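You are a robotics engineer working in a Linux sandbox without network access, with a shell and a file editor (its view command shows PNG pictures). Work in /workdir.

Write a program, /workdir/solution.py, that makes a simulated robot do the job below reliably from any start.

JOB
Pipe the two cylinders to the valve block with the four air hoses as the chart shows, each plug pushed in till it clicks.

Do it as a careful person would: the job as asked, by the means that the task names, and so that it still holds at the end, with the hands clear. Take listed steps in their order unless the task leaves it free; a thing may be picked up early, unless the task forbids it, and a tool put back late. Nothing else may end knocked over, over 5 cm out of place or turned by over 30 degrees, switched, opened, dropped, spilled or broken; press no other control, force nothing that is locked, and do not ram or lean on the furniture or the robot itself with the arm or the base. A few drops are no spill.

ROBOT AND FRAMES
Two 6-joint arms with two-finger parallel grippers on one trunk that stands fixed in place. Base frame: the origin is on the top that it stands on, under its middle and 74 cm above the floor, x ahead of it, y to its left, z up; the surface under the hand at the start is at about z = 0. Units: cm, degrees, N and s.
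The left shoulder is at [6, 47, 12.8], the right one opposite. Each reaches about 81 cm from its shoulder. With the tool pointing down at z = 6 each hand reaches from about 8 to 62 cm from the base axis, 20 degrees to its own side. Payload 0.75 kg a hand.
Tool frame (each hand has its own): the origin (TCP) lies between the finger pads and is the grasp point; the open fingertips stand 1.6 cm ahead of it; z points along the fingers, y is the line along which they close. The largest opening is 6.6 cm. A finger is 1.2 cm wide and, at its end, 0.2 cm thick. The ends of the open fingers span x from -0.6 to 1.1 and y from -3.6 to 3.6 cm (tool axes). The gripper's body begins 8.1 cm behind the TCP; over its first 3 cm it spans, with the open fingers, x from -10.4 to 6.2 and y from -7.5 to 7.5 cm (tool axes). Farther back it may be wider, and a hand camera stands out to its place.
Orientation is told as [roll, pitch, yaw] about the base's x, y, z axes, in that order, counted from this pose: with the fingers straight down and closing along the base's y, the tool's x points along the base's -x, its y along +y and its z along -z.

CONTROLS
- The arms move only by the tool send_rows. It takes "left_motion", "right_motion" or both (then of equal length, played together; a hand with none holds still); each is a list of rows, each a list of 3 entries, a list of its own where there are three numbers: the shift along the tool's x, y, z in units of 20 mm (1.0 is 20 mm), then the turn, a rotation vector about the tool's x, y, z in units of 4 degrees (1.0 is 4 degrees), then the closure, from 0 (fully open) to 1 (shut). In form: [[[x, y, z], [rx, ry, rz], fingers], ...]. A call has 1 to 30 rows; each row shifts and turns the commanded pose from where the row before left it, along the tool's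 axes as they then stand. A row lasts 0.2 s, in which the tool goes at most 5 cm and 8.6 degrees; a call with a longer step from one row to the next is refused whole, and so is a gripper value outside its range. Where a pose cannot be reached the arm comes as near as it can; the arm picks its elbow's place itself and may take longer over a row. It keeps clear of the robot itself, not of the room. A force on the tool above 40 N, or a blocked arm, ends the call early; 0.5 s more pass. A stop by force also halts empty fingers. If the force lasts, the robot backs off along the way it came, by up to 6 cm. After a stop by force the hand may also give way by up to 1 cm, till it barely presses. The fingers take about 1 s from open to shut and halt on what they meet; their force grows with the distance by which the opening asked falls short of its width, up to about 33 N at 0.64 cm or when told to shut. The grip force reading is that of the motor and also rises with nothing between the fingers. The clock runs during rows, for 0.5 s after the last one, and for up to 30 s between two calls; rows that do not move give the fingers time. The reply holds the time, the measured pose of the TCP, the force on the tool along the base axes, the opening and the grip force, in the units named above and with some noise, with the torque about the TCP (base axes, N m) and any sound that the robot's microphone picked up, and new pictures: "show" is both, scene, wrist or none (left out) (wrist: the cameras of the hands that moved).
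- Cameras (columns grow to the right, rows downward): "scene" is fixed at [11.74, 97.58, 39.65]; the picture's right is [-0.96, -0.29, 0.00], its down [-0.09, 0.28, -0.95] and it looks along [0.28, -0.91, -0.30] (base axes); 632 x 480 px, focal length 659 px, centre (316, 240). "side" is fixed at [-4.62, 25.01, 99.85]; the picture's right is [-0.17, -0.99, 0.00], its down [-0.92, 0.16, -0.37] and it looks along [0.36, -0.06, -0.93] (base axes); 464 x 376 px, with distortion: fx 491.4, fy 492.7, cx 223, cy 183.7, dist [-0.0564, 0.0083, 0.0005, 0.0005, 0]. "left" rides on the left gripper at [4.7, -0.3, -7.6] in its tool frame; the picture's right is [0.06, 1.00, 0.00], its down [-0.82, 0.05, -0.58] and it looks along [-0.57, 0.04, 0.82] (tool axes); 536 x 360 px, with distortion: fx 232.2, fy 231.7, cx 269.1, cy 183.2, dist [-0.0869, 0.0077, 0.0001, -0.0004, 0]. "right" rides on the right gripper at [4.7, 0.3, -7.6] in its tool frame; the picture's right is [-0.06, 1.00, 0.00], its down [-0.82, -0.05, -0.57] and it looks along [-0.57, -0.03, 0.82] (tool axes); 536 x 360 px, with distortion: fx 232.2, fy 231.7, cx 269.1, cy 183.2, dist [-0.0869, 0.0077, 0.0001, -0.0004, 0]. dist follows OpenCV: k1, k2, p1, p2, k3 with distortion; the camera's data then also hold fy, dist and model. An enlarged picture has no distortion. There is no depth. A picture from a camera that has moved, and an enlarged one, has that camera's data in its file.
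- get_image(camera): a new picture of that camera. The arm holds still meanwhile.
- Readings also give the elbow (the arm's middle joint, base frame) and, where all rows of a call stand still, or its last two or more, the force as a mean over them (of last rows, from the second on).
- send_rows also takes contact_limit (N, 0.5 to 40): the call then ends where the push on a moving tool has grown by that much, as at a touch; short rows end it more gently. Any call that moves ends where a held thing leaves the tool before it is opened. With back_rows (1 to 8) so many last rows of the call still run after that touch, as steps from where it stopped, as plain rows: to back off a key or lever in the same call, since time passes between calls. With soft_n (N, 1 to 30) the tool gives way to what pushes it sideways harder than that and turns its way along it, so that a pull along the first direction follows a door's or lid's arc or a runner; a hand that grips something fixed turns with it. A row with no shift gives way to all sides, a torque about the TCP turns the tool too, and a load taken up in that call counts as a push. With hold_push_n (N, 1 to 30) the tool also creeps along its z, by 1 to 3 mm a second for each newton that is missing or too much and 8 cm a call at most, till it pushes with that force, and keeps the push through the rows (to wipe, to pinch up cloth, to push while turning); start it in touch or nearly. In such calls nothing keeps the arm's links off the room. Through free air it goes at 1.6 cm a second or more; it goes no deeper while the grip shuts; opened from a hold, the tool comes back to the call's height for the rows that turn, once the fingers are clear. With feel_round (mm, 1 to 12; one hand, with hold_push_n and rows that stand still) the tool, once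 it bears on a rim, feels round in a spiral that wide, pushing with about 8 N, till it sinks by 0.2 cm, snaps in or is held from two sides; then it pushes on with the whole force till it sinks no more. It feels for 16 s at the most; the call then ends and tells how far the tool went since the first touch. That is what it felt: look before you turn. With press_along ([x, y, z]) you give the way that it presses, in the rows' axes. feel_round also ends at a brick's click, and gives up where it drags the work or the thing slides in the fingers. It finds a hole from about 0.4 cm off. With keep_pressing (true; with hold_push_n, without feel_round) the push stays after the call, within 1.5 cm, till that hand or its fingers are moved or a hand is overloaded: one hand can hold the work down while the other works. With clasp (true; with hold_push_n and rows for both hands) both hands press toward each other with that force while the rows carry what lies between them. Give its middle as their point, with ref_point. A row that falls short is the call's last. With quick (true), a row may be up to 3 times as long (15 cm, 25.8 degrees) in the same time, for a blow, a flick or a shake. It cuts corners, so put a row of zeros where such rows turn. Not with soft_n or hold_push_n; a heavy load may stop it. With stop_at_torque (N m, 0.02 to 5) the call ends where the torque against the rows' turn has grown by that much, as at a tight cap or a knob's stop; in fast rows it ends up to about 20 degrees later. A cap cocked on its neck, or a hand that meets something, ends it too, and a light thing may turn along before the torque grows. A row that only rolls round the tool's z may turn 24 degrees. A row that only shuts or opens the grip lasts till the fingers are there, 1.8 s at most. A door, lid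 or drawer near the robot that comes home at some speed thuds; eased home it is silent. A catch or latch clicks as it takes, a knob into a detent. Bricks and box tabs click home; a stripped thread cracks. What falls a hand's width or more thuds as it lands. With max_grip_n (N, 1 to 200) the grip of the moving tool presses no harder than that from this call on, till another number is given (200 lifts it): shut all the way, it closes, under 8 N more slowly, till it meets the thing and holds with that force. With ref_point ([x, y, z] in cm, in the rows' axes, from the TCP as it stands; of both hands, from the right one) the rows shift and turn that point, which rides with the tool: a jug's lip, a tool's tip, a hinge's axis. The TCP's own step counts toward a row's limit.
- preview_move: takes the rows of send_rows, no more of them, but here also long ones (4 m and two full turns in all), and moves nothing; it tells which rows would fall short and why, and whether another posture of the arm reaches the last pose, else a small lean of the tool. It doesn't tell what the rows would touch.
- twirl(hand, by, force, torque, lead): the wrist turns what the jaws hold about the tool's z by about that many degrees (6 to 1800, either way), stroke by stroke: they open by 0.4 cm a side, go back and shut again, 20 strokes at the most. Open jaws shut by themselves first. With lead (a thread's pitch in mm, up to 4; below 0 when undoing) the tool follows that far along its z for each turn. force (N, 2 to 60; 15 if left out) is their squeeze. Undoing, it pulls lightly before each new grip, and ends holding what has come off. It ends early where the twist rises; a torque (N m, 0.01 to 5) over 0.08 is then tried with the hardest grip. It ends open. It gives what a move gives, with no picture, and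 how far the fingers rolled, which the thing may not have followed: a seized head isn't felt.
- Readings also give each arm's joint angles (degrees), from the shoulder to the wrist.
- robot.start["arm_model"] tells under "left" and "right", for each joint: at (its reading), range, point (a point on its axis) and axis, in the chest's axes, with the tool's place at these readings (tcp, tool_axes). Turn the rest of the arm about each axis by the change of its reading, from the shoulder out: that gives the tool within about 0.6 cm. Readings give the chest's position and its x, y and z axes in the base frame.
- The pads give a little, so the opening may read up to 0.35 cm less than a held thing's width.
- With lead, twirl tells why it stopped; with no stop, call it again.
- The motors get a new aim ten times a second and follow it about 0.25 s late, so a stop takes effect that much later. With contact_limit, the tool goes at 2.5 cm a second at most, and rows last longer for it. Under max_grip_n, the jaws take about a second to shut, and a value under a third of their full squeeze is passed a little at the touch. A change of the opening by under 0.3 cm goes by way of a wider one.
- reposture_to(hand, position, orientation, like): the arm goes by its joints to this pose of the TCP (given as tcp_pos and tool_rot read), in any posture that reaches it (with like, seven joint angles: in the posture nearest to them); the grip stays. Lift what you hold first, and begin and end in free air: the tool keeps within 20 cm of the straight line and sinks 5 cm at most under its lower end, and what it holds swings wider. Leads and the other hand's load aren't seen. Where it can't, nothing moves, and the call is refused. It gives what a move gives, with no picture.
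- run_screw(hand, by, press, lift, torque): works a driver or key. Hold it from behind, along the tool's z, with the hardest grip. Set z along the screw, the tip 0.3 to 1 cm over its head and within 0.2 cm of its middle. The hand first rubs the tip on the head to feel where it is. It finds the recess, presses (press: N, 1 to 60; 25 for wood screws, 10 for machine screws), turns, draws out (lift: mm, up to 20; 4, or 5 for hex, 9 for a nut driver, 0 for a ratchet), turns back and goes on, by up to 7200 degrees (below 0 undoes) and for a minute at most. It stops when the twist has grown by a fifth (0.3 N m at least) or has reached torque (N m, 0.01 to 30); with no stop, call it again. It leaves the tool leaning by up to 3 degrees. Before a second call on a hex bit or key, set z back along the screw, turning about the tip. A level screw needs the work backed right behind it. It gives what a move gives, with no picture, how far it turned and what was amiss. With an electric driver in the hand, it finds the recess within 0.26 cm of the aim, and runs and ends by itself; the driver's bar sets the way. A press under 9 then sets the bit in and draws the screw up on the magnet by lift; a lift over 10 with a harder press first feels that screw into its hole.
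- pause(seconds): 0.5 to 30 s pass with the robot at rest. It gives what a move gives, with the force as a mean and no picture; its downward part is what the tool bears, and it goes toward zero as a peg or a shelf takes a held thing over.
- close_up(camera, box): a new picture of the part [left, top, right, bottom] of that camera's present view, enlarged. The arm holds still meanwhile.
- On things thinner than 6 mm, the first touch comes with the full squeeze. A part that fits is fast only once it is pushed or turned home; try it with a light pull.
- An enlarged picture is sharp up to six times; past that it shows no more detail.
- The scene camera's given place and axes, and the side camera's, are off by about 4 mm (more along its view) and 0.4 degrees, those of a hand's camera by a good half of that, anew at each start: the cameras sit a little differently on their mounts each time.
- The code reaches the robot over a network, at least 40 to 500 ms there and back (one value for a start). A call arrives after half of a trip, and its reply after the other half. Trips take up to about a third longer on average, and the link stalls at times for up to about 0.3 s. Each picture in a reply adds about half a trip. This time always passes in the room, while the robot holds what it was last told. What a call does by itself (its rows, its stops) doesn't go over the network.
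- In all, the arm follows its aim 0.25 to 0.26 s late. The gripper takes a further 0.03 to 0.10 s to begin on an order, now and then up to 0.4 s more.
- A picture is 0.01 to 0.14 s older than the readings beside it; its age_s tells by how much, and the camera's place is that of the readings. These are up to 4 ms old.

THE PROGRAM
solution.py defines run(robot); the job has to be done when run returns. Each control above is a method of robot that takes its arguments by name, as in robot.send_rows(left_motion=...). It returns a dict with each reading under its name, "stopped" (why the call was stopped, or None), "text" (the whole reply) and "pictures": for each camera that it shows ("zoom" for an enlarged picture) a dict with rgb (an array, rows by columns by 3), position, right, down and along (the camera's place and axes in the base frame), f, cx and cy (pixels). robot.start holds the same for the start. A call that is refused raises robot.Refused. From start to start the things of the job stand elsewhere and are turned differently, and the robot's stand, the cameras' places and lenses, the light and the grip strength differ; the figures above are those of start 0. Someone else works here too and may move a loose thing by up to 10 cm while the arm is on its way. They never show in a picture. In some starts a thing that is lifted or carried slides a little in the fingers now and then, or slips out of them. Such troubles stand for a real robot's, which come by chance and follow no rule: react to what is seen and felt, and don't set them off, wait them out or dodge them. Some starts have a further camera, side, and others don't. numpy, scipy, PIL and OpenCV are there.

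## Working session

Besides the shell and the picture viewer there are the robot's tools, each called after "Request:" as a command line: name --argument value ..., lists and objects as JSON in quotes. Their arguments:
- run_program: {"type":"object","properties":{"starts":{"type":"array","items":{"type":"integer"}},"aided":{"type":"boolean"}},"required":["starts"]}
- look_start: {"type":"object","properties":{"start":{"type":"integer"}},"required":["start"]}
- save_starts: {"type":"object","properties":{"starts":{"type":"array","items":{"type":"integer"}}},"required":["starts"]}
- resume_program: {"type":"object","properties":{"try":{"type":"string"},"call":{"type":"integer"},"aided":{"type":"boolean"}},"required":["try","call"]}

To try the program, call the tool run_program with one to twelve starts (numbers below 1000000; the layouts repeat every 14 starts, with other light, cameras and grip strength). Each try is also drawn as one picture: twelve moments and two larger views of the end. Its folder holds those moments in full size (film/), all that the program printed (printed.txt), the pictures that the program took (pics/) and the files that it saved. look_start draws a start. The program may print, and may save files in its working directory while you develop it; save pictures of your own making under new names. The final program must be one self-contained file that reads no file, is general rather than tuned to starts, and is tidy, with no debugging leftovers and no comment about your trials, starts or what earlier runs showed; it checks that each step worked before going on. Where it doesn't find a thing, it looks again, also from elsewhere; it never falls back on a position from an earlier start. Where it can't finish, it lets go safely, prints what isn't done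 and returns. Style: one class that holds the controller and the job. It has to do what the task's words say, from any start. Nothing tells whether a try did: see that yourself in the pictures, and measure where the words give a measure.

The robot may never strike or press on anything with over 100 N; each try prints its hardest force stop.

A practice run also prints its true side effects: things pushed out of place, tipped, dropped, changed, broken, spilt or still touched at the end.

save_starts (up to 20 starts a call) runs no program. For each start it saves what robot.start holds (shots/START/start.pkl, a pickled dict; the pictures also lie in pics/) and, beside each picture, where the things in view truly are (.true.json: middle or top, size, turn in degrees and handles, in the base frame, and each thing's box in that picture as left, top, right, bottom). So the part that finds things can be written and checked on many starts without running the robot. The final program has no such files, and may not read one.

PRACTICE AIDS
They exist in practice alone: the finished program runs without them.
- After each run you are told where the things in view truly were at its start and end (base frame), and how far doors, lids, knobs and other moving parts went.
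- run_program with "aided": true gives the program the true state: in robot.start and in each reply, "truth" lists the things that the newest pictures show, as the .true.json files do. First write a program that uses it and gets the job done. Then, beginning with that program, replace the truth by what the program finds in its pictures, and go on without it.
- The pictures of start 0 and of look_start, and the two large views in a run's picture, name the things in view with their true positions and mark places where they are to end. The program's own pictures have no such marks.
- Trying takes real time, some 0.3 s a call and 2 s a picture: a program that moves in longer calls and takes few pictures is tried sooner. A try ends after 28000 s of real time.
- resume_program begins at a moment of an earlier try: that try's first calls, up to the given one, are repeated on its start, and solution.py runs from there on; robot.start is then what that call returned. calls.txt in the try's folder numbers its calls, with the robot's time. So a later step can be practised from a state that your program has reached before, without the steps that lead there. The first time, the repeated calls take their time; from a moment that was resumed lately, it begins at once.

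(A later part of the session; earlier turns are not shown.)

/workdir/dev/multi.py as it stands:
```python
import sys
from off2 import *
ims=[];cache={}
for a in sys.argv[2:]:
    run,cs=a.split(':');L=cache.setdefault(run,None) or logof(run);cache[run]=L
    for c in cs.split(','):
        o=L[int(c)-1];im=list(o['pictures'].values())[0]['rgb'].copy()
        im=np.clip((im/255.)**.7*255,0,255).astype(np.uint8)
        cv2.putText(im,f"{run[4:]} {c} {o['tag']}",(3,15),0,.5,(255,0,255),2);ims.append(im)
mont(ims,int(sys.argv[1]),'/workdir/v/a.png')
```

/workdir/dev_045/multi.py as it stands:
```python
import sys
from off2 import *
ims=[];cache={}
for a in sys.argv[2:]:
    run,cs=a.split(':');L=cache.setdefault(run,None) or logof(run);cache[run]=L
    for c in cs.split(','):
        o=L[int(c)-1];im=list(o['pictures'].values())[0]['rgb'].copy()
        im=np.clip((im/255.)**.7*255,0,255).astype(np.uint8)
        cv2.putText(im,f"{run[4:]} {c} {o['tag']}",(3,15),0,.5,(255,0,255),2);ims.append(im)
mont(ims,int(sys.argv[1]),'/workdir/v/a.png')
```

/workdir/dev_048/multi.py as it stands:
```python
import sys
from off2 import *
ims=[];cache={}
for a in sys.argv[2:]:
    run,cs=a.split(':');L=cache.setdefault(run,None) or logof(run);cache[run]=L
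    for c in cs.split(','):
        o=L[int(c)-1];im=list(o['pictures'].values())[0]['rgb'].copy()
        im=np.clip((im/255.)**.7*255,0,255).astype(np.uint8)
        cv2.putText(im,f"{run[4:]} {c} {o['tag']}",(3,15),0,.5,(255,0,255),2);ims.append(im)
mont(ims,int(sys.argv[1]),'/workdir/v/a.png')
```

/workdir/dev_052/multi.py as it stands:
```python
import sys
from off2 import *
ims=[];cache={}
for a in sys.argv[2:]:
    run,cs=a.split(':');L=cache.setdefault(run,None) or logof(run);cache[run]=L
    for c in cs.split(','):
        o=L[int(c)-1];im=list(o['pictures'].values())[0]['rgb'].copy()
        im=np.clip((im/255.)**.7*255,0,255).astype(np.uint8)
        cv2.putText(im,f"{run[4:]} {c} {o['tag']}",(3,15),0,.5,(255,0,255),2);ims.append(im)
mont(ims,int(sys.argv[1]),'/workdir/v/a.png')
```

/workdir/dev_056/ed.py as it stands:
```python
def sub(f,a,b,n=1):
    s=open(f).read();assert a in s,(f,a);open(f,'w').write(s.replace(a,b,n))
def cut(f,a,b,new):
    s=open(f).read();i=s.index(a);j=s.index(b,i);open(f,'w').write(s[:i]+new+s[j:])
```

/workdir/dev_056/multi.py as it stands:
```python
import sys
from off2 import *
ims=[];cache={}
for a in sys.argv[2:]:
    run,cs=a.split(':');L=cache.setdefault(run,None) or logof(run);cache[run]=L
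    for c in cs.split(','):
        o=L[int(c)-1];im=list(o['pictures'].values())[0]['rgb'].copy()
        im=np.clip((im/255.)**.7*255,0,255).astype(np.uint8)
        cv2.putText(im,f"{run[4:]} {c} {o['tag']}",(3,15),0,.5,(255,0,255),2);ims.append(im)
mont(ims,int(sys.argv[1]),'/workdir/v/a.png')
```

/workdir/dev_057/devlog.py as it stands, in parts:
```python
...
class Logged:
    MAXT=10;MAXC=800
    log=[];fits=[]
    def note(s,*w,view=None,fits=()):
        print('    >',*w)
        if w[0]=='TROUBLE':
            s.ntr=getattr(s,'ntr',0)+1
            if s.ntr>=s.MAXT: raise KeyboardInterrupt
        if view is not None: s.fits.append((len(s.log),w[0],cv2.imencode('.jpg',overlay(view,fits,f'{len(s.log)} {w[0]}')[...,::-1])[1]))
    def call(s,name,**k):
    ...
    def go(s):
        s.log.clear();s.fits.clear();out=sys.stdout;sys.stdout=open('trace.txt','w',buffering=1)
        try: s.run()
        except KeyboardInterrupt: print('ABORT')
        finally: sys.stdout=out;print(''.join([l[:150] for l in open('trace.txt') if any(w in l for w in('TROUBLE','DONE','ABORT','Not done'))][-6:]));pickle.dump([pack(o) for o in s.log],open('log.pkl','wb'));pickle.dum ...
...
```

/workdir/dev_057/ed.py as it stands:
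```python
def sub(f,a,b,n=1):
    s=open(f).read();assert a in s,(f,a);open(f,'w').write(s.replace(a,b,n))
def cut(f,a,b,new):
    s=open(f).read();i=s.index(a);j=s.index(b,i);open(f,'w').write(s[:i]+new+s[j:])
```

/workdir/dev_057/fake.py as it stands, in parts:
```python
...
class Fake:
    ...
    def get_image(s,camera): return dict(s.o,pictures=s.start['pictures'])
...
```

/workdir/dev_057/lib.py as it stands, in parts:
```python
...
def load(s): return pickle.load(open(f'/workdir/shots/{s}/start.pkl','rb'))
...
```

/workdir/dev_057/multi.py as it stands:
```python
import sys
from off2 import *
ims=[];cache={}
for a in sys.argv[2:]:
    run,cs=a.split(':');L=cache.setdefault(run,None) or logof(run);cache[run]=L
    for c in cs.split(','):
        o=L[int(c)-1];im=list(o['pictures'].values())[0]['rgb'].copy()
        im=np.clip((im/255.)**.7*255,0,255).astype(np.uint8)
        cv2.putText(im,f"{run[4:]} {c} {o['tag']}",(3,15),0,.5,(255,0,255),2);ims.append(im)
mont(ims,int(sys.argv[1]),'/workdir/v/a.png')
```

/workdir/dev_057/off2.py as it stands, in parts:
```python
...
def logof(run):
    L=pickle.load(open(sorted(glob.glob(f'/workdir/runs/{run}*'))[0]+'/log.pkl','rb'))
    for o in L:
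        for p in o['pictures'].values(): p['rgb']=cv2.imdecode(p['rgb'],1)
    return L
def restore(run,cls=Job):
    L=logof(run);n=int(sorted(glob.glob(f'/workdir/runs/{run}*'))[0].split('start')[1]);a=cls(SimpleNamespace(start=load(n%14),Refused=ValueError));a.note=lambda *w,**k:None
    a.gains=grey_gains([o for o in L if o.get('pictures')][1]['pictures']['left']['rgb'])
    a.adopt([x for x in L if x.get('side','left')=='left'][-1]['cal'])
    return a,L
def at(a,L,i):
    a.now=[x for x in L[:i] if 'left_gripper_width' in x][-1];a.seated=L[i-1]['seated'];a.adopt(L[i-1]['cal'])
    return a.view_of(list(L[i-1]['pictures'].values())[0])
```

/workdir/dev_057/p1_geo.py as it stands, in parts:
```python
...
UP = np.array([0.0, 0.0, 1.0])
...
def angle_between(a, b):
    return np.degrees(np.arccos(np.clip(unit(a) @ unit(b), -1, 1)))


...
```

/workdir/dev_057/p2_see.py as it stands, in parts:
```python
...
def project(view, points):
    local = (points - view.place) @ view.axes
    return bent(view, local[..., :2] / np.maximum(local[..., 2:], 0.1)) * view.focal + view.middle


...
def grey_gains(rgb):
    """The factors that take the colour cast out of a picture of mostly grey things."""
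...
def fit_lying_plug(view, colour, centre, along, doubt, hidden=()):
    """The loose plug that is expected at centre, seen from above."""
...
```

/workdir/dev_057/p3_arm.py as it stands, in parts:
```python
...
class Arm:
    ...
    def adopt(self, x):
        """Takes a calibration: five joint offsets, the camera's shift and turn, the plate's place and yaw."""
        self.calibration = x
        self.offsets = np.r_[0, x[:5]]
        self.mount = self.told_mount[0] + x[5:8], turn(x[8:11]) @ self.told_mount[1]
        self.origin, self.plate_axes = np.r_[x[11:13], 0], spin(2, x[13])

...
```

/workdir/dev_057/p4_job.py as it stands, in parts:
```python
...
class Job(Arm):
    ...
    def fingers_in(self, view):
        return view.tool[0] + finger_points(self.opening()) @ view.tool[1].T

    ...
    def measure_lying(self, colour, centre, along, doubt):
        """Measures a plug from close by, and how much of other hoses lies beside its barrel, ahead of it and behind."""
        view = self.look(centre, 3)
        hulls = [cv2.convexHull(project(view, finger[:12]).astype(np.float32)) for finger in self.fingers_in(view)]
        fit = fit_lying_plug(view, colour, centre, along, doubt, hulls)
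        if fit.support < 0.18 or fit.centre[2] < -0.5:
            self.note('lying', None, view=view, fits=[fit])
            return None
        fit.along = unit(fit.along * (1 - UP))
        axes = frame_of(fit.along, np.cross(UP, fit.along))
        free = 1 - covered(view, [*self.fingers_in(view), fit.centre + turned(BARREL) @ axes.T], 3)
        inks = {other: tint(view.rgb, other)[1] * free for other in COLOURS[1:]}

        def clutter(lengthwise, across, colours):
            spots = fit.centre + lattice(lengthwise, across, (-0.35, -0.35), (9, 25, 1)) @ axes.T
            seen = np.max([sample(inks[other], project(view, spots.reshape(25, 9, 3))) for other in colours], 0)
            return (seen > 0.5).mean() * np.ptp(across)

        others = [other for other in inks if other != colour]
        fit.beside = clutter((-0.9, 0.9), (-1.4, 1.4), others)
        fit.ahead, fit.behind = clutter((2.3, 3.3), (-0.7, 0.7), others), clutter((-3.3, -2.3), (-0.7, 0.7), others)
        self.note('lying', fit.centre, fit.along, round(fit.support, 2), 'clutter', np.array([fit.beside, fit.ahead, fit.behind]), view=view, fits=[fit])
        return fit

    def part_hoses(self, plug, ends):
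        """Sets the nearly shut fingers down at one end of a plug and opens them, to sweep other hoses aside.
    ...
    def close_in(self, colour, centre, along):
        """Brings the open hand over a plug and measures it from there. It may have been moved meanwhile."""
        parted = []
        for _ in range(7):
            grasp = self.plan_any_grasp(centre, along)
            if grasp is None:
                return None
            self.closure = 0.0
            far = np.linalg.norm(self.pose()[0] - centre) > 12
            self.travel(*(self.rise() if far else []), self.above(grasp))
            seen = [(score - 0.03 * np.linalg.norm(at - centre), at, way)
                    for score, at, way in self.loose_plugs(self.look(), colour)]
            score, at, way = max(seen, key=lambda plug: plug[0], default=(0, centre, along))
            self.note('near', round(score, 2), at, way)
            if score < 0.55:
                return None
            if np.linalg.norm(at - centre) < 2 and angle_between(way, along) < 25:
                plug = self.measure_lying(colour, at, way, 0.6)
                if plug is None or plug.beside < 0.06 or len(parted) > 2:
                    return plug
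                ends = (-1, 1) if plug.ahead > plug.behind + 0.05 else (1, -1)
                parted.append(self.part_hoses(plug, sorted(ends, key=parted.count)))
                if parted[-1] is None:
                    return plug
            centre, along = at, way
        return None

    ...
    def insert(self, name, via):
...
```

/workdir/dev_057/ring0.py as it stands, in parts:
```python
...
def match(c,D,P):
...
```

View /workdir/v/a.png

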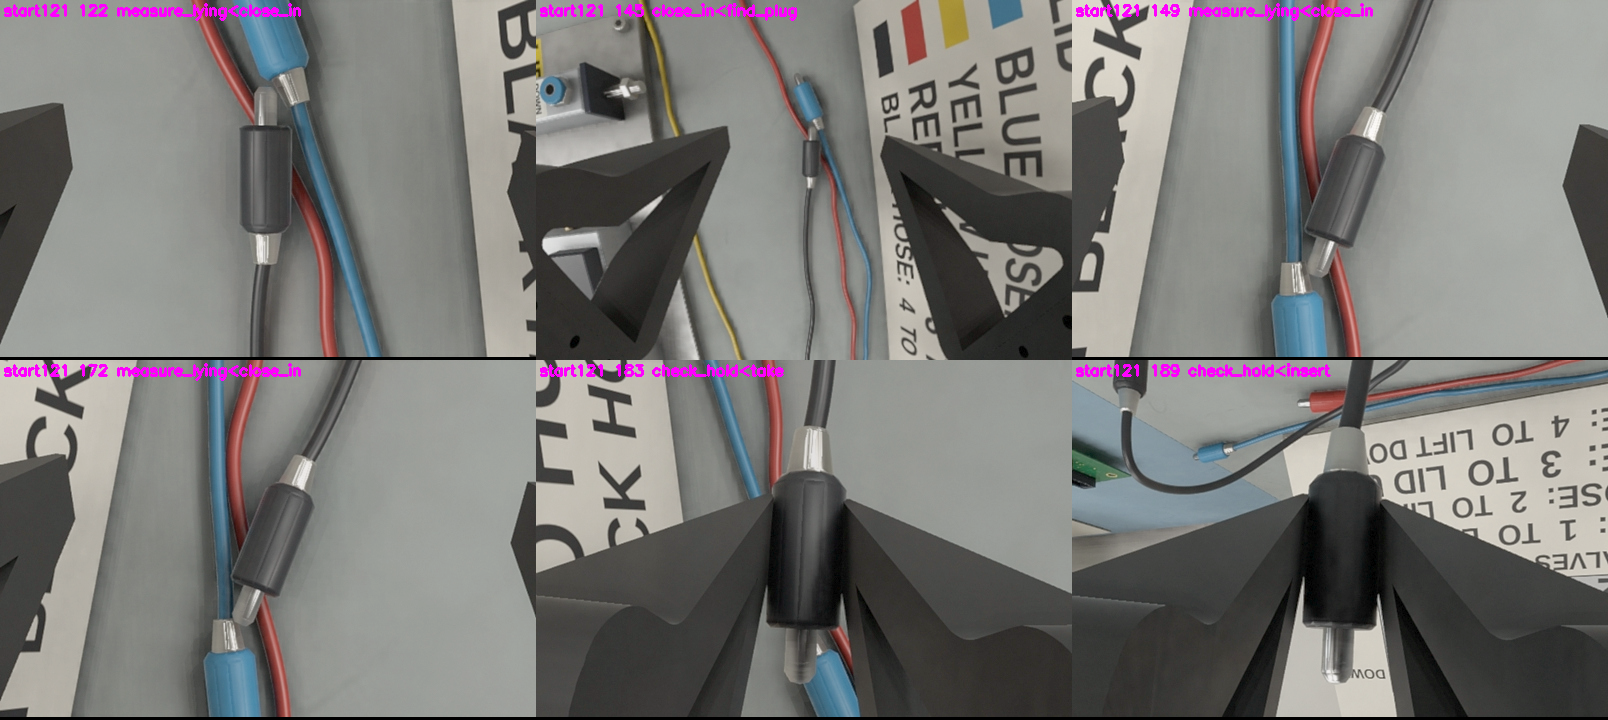

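```bash
cd /workdir/dev; cat off2.py; cat > t_way.py <<'E'
from off2 import *
import os,re
from multiprocessing import Pool
def work(name):
    out=[]
    a,L=restore(name);T=open(f'/workdir/runs/{name}/trace.txt').read().split('\n')
    for k,l in enumerate(T):
        m=re.match(r"(\d+) PIC measure_lying<close_in \('(\w+)'",l)
        if not m or 'lying [' not in T[k+1]: continue
        i=int(m[1]);c,al=[np.array(x.split(),float) for x in re.findall(r'\[([^\]]*)\]',T[k+1])[:2]]
        v=at(a,L,i)
        hulls=[cv2.convexHull(project(v,f[:12]).astype(np.float32)) for f in a.fingers_in(v)]
        f,r=[fit_lying_plug(v,m[2],c,al*s,.6,hulls) for s in (1,-1)]
        out.append((name,i,m[2],f.support,f.metal,r.support,r.metal))
    return out
if __name__=='__main__':
    names=[os.path.basename(r) for r in sorted(glob.glob('/workdir/runs/05[567]*')) if os.path.exists(r+'/log.pkl')]
    R=sum(Pool(4).map(work,names),[])
    pickle.dump(R,open('/tmp/way.pkl','wb'))
    for c in COLOURS:
        d=np.array([r[3]+r[4]-r[5]-r[6] for r in R if r[2]==c]);print(c,len(d),np.percentile(d,[0,1,3,10,50]))
    for r in sorted(R,key=lambda r:r[3]+r[4]-r[5]-r[6])[:25]: print(r[:3],np.array(r[3:]),round(r[3]+r[4]-r[5]-r[6],2))
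E
nproc; time python t_way.py
```

```text
from devlog import *
import glob
from lib import mont,load
def logof(run):
    L=pickle.load(open(sorted(glob.glob(f'/workdir/runs/{run}*'))[0]+'/log.pkl','rb'))
    for o in L:
        for p in o['pictures'].values(): p['rgb']=cv2.imdecode(p['rgb'],1)
    return L
def restore(run,cls=Job):
    L=logof(run);n=int(sorted(glob.glob(f'/workdir/runs/{run}*'))[0].split('start')[1]);a=cls(SimpleNamespace(start=load(n%14),Refused=ValueError));a.note=lambda *w,**k:None
    a.gains=grey_gains([o for o in L if o.get('pictures')][1]['pictures']['left']['rgb'])
    a.adopt([x for x in L if x.get('side','left')=='left'][-1]['cal'])
    return a,L
def at(a,L,i):
    a.now=[x for x in L[:i] if 'left_gripper_width' in x][-1];a.seated=L[i-1]['seated'];a.adopt(L[i-1]['cal'])
    return a.view_of(list(L[i-1]['pictures'].values())[0])
2
black 130 [-0.32 -0.27 -0.    0.14  0.3 ]
blue 108 [0.1  0.11 0.21 0.28 0.39]
red 77 [0.26 0.3  0.31 0.34 0.44]
yellow 83 [0.11 0.22 0.25 0.27 0.37]
('057_start121', 161, 'black') [0.5  0.22 0.57 0.48] -0.32
('057_start121', 149, 'black') [0.51 0.25 0.58 0.46] -0.28
('057_start121', 172, 'black') [0.52 0.27 0.59 0.46] -0.25
('057_start121', 255, 'black') [0.48 0.07 0.53 0.2 ] -0.17
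('056_start113', 100, 'black') [0.24 0.24 0.24 0.22] 0.02
('057_start117', 169, 'black') [0.31 0.31 0.33 0.24] 0.05
('057_start117', 252, 'black') [0.45 0.27 0.55 0.1 ] 0.07
('056_start48', 68, 'black') [0.32 0.24 0.29 0.19] 0.08
('057_start112', 148, 'black') [0.33 0.3  0.37 0.17] 0.09
('057_start117', 432, 'blue') [1.   0.27 0.96 0.21] 0.1
('056_start48', 92, 'black') [0.41 0.27 0.41 0.16] 0.1
('057_start130', 440, 'blue') [0.59 0.3  0.56 0.22] 0.11
('055_start113', 137, 'yellow') [0.84 0.3  0.93 0.11] 0.11
('057_start112', 160, 'black') [0.38 0.41 0.43 0.23] 0.12
('057_start108', 135, 'black') [0.56 0.33 0.53 0.23] 0.14
('057_start130', 559, 'blue') [0.85 0.28 0.92 0.07] 0.14
('055_start113', 197, 'black') [0.54 0.31 0.54 0.17] 0.14
('057_start116', 133, 'black') [0.38 0.24 0.35 0.13] 0.14
('056_start60', 125, 'black') [0.46 0.4  0.43 0.28] 0.16
('055_start43', 189, 'black') [0.55 0.43 0.52 0.29] 0.17
('056_start34', 62, 'black') [0.56 0.39 0.52 0.24] 0.19
('056_start56', 193, 'black') [0.59 0.4  0.53 0.26] 0.19
('057_start130', 126, 'black') [0.47 0.34 0.48 0.12] 0.2
('056_start113', 89, 'black') [0.18 0.44 0.18 0.23] 0.2
('057_start130', 499, 'blue') [0.85 0.37 0.83 0.18] 0.21
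real	0m54.739s
user	1m36.253s
sys	0m7.333s
```

```bash
cd /workdir/dev; grep -A3 -E "^25[0-9] PIC" ../runs/057_start121/trace.txt | grep -E "PIC|>" | cut -c1-150; cat > /tmp/e69.py <<'E'
from ed import *
sub('p4_job.py','''        """Measures a plug from close by, and how much of other hoses lies beside its barrel, ahead of it and behind."""
''','''        """Measures a plug from close by, which way round it lies, and how much of other hoses lies beside its
        barrel, ahead of it and behind."""
''')
sub('p4_job.py','''        fit = fit_lying_plug(view, colour, centre, along, doubt, hulls)
''','''        fit, reverse = (fit_lying_plug(view, colour, centre, along * way, doubt, hulls) for way in (1, -1))
        if reverse.support + reverse.metal > fit.support + fit.metal + 0.08:
            fit = reverse
''')
sub('p4_job.py','''            if np.linalg.norm(at - centre) < 2 and angle_between(way, along) < 25:
                plug = self.measure_lying(colour, at, way, 0.6)
                if plug is None or plug.beside < 0.06 or len(parted) > 2:
                    return plug
                ends = (-1, 1) if plug.ahead > plug.behind + 0.05 else (1, -1)
                parted.append(self.part_hoses(plug, sorted(ends, key=parted.count)))
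                if parted[-1] is None:
                    return plug
''','''            if np.linalg.norm(at - centre) < 2 and abs(way @ along) > 0.9:
                plug = self.measure_lying(colour, at, way, 0.6)
                if plug is None:
                    return None
                way = plug.along
                if way @ along > 0:
                    if plug.beside < 0.06 or len(parted) > 2:
                        return plug
                    ends = (-1, 1) if plug.ahead > plug.behind + 0.05 else (1, -1)
                    parted.append(self.part_hoses(plug, sorted(ends, key=parted.count)))
                    if parted[-1] is None:
                        return plug
''')
E
PYTHONPATH=. python /tmp/e69.py; sed -i 's/MAXT=10;MAXC=800/MAXT=16;MAXC=1400/' devlog.py
sed -n 738,748p ../runs/057_start130/calls.txt | cut -c1-150; grep -E "^74[0-5] " ../runs/057_start130/trace.txt | cut -c1-120
cat > /workdir/solution.py <<'E'
import sys; sys.path.insert(0,'/workdir/dev')
from off2 import *
class Y(X):
    def survey(s):
        L=logof('057_start130');o=L[742]
        s.gains=grey_gains([x for x in L if x.get('pictures')][1]['pictures']['left']['rgb'])
        s.adopt(o['cal']);s.other.adopt(np.r_[np.zeros(11),s.calibration[11:]]);s.chart=s.other.chart=o['chart'];s.seated=dict(o['seated'])
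        s.wanted={'1':'blue','2':'yellow','3':'red','4':'black','LID DOWN':'blue','LIFT UP':'yellow','LID UP':'red','LIFT DOWN':'black'}
    def free_hoses(s): return []
def run(robot):
    st=dict(robot.pause(seconds=0.5));st['pictures']={k:robot.get_image(camera=k)['pictures'][k] for k in('left','right')}
    class R:
        start=st
        def __getattr__(s,n): return getattr(robot,n)
    Y(R()).go()
E
grep -n -E "^(ATTEMPTS|CHOOSY|TRAILS|ORDER|SURVEY|FIRM|OTHER_ANG)" -A2 p1_geo.py
```

```text
250 PIC sighted_plugs<find_plug ('red', array([16.4, 26. ,  0.7]), 90)  
    > plug 0.69 [17.19  5.77  0.65] -160 0 False
252 PIC sighted_plugs<find_plug ('yellow', array([ 9. , 29.3,  0.6]), 90)  
    > plug 0.82 [17.62  6.27  0.65] -152 0 (4.1, True)
    > plug 0.69 [44.96 16.96  0.65] -80 0 False
254 PIC close_in<find_plug ('black', array([17.2,  5.7,  1.1]), 66)  
    > near 0.82 [45.36 21.31  0.65] [-0.94 -0.34  0.  ]
255 PIC measure_lying<close_in ('black', array([17.2,  5.7,  1.1]), 66)  
    > lying [45.35 21.46  0.51] [-0.9  -0.44 -0.  ] 0.46 clutter [0. 0. 0.]
    > grasp 4.0 32 65 1
258 PIC measure_lying<take ('black', array([17.2,  5.7,  1.1]), 66)  
    > lying [45.45 21.53  0.69] [-0.9  -0.44 -0.  ] 0.47 clutter [0. 0. 0.]
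738 908.1 s send_rows
739 908.9 s send_rows
740 909.7 s send_rows
741 911.1 s send_rows
742 912.2 s send_rows
743 913.4 s send_rows
744 918.9 s send_rows
745 919.0 s get_image
746 920.7 s send_rows
747 920.8 s get_image
748 923.3 s send_rows
740 lead<relax 909.7 [-0.18 17.75  6.41] F [-2.2, 2.7, 4.7] w 1.15   
741 release<insert 911.1 [-0.06 17.73  6.34] F [-1.3, -1.1, 0.9] w 2.36   
742 release<insert 912.2 [ 1.44 21.18  7.59] F [0.5, -0.8, -4.3] w 2.36   
743 release<insert 913.4 [ 1.27 21.34 16.47] F [-0.1, -0.9, -3.5] w 2.36   
744 sighted_plugs<find_plug 918.9 [13.1  18.84 28.79] F [-3.0, 2.2, -2.8] w 6.61   
745 PIC sighted_plugs<find_plug ('blue', array([ 5.6, 16.5,  5.8]), 1)  
21:ORDER = ('LIFT DOWN', '4', '2', 'LIFT UP', '1', 'LID DOWN', 'LID UP', '3')
22-FITTINGS = np.array(
23-    [[-5.3, 9.7, -23, 23, 0, 0.8], [-2.8, 6.3, -7.6, 7.6, 0, 3.8], [3, 6.2, -6.6, 6.6, 0, 5],
--
55:FIRM_ANGLES, OTHER_ANGLES = (GRIP_ANGLE, 65, 55), (75, 90, 105, 120)
56-GRIP_AHEAD = 1.2
57-FINGERTIPS = np.array([[0.88, -3.3, 1.6], [0.88, 3.3, 1.6]])
--
67:ATTEMPTS, CHOOSY_ATTEMPTS = 14, 8
68-# On the plate: what lies right of WORK_EDGE is not part of the job; finished loops hang right of LOOPS_EDGE.
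69-WORK_EDGE, LOOPS_EDGE, WALL = -34, 9, 42
--
75:TRAILS = {'1': (18.5, 30, 53), '2': (17, 27.5, 55), '3': (17, 27, 55), '4': (17, 27, 56),
76-          'LID DOWN': (27, 31.5, 35), 'LID UP': (25, 31, 30), 'LIFT DOWN': (15, 27, 64), 'LIFT UP': (15, 27, 56)}
77-
--
89:SURVEY_POSES = ((13, 19, 29, 0, 0), (14, 31, 27, 0, 0), (14, 4, 27, 0, 0), (2, 16, 30, 0, -5), (4, -4, 28, 0, -5),
90-                (20, 28, 26, 20, 10), (-6, 4, 30, 0, -10), (12, -12, 25, -20, 5))
91-
```

```bash
cd /workdir/dev; grep -A2 -E "^2[67][0-9] PIC" ../runs/057_start121/trace.txt | grep -E "PIC|>" | cut -c1-150; python multi.py 3 057_start121:254,255,258
```

```text
265 PIC check_hold<take ('black', array([17.2,  5.8,  7.2]), 65)  
    > held [ 0.13  0.03 -0.26] 39.6 -0.3 [ 0.34  0.48 -0.29  0.97] 
    > entry 4 (0.7218709681023857, -20)
267 PIC check_hold<insert ('black', array([-1.7, -4.4, 15.8]), 1)  
    > held [ 0.13  0.02 -0.26] 38.2 -0.3 [ 0.37  0.52 -0.29  0.99] {'blue', 'red'}
    > entry 4 (0.6347481885264958, -20)
269 PIC sight_port<insert ('black', array([-0.2, -5.3,  8.8]), 2)  
    > held [ 0.09  0.02 -0.19] 41.0 -0.3 [ 0.54  0.36 -0.21  0.99] 
    > port [ 0.13  0.02 -0.04] 0.93 tip [-0.23  0.04  1.97] tilt [ -1.59  -1.81 -56.95]
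271 PIC sight_port<insert ('black', array([ 0.2, -5.5,  7.4]), 1)  
    > held [ 0.11  0.02 -0.22] 39.8 -0.2 [ 0.65  0.44 -0.25  0.99] 
    > port [ 0.09 -0.   -0.05] 0.99 tip [ 0.13 -0.1   0.68] tilt [ -0.97  -0.84 -56.99]
```

Request:
resume_program --try "057_start130" --call 743 --aided true

```text
start 130: the program ran to its end; ended at 1228 s after 236 calls; force stops 1, the hardest at 40 N; side effects: none; picture: runs/058_start130/film.png
truly, at the start (base frame, cm): blue air hose middle [41.7, 24.6, 0.5]; blue hose plug middle [38.7, 45.0, 0.7], turned 14.0 degrees; blue hose plug middle [38.8, 4.2, 0.7], turned 168.0 degrees; yellow air hose middle [39.7, 7.8, 0.4]; yellow hose plug middle [34.8, 27.7, 0.6], turned 25.0 degrees; yellow hose plug middle [40.5, -13.1, 0.6], turned -179.0 degrees; red air hose middle [47.7, 21.3, 0.4]; red hose plug middle [50.6, 42.0, 0.7], turned 176.0 degrees; red hose plug middle [45.5, 0.6, 0.6], turned -5.0 degrees; black air hose middle [38.0, 13.6, 0.4]; black hose plug middle [46.9, 32.2, 0.7], turned 147.0 degrees; black hose plug middle [36.0, -6.7, 0.6], turned 7.0 degrees; plug-in relay middle [31.8, -37.2, 2.0], turned -90.0 degrees; relay unit chassis middle [30.3, -56.0, 4.1], turned -90.0 degrees; plug-in relay middle [31.8, -32.4, 2.0], turned -90.0 degrees; main board middle [43.8, -30.0, 2.5], turned -90.0 degrees
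truly, at the end (base frame, cm): blue air hose middle [28.5, 21.3, 6.1]; blue hose plug middle [28.9, 31.5, 5.8], turned -4.0 degrees; blue hose plug middle [23.3, 20.4, 5.8], turned -109.0 degrees; yellow air hose middle [27.9, 4.9, 9.7]; yellow hose plug middle [23.3, 16.8, 5.8], turned 161.0 degrees; yellow hose plug middle [22.6, -1.5, 5.8], turned -101.0 degrees; red air hose middle [24.5, 25.1, 10.0]; red hose plug middle [23.3, 13.2, 5.8], turned -178.0 degrees; red hose plug middle [22.5, 31.5, 5.8], turned -50.0 degrees; black air hose middle [31.4, 2.1, 9.0]; black hose plug middle [28.9, -1.5, 5.8], turned 159.0 degrees; black hose plug middle [23.3, 9.6, 5.8], turned -74.0 degrees; power converter middle [25.8, -37.2, 1.8], turned -90.0 degrees; logic card middle [25.8, -32.4, 2.3], turned -90.0 degrees; plug-in relay middle [31.8, -37.2, 2.0], turned -90.0 degrees; terminal plug middle [19.8, -34.0, 1.7], turned -90.0 degrees
    > TROUBLE the plug is not between the fingers
    > TROUBLE the plug has slipped in the fingers
DONE {'LIFT DOWN': 'black', 'LIFT UP': 'yellow', '4': 'black', '3': 'red', '2': 'yellow', '1': 'blue', 'LID DOWN': 'blue', 'LID UP': 'red'} 0
```

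```bash
cd /workdir/dev; cat > /tmp/e70.py <<'E'
from ed import *
sub('p4_job.py','reverse.support + reverse.metal > fit.support + fit.metal + 0.08:','reverse.metal > max(fit.metal + 0.1, 0.3):')
E
PYTHONPATH=. python /tmp/e70.py; python -c "
import pickle
R=pickle.load(open('/tmp/way.pkl','rb'));print([r[:3] for r in R if r[6]>max(r[4]+.1,.3)],len(R))"
grep -E "TROUBLE|RESULT|> (plug|near|grasp|lying)|heard: pop" ../runs/058_start130/trace.txt | cut -c1-140
python build.py /workdir/solution.py; grep -n -E "note|dbg|shot|DONE|DBG|print" /workdir/solution.py; grep -c "^class " /workdir/solution.py; cp -r /workdir/dev /workdir/dev_059; cp /workdir/solution.py /workdir/solution_059.py
```

```text
[('057_start121', 149, 'black'), ('057_start121', 161, 'black'), ('057_start121', 172, 'black')] 398
    > plug 0.86 [-7.35 23.54  0.65] 144 0 (4.6, True)
    > plug 0.85 [-3.26 14.24  1.45] 176 0 None
    > near 0.19 [27.57 30.14  1.45] [-0.1   0.99  0.  ]
    > plug 0.98 [-3.04 14.16  1.45] 176 0 None
    > plug 0.7 [  2.38 -38.58   0.65] -176 0 False
    > plug 0.68 [-1.69 23.37  1.45] -80 0 False
    > plug 0.62 [-6.63 29.52  0.65] 128 0 False
    > plug 0.98 [-3.18 14.22  1.45] 176 0 None
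41 pull_up<replug 977.0 [-0.54 17.21  8.77] F [3.4, -0.1, -2.4] w 1.15   ['heard: pop']
    > RESULT LID UP True [-0.04  0.07 -1.  ] [-0.05  1.34  0.43 -1.92 -0.57  0.57]
    > plug 0.89 [-4.3  20.41  1.45] 112 0 (3.8, True)
    > near 0.98 [19.07 35.26  1.45] [-0.37  0.93  0.  ]
    > lying [19.22 35.27  2.95] [-0.4   0.92 -0.  ] 0.88 clutter [0. 0. 0.]
    > grasp 2.3 12 60 1
    > lying None
85 take<connect 1032.2 [-3.15 19.46 10.5 ] F [-0.8, -0.9, -3.7] w 0.26   ['heard: pop']
    > TROUBLE the plug is not between the fingers
    > plug 0.82 [-3.59 26.58  0.65] 104 0 (0.8, True)
    > plug 0.7 [-0.89 12.54  1.45] -72 0 False
    > near 0.74 [19.9  40.12  0.65] [-0.37  0.93  0.  ]
    > lying None
    > plug 0.95 [-0.91 13.27  1.45] -80 0 (1.6, False)
    > plug 0.7 [  2.49 -38.51   0.65] -176 0 False
    > plug 0.89 [-0.76 12.8   1.45] -88 0 (0.1, False)
    > plug 0.62 [-1.53 27.57  0.65] 64 0 False
    > near 1.23 [22.34 28.18  1.45] [ 0.17 -0.98  0.  ]
    > lying [22.28 28.04  2.33] [ 0.19 -0.98  0.  ] 0.6 clutter [0. 0. 0.]
    > grasp 1.8 0 65 1
    > lying [22.25 28.    2.45] [ 0.28 -0.96 -0.  ] 0.75 clutter [0. 0. 0.]
    > TROUBLE the plug has slipped in the fingers
    > plug 1.18 [20.73 32.8   0.65] 120 0 (2.0, True)
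    > plug 1.07 [15.89 28.86  0.65] -152 0 (0.0, True)
    > plug 0.64 [22.47 30.39  0.65] 56 0 False
    > near 1.17 [38.98 44.33  0.65] [-0.81 -0.59  0.  ]
    > lying [38.95 44.42  0.73] [-0.86 -0.51  0.  ] 1.0 clutter [0. 0. 0.]
    > grasp 0.0 0 60 1
    > lying [38.96 44.46  0.6 ] [-0.86 -0.51  0.  ] 0.95 clutter [0. 0. 0.]
    > RESULT LID UP True [-0.03  0.   -1.08] [ 0.37  1.02  0.32 -1.96 -1.03  0.9 ]
    > plug 1.14 [12.75 12.07  0.65] -80 0 (2.9, True)
    > plug 0.68 [ 7.3  23.38  1.45] 128 0 False
    > near 1.21 [36.05 27.53  0.65] [ 0.17 -0.98  0.  ]
    > lying [36.04 27.61  0.54] [ 0.17 -0.99 -0.  ] 1.0 clutter [0. 0. 0.]
    > grasp 2.8 -12 65 1
    > lying [36.02 27.59  0.59] [ 0.17 -0.99 -0.  ] 1.0 clutter [0. 0. 0.]
    > RESULT 3 True [-0.03  0.09 -0.98] [-0.02  1.68  0.77  1.91 -0.55 -0.28]
unused: []
long: [] lines 1828
556:        print(f"At {self.now['time']:.0f} s: {trouble}")
1364:        """Measures the plug between the fingers, and notes which other hoses show right beside it."""
1824:            print('Not done: the plugs for', ', '.join(wrong))
1
```

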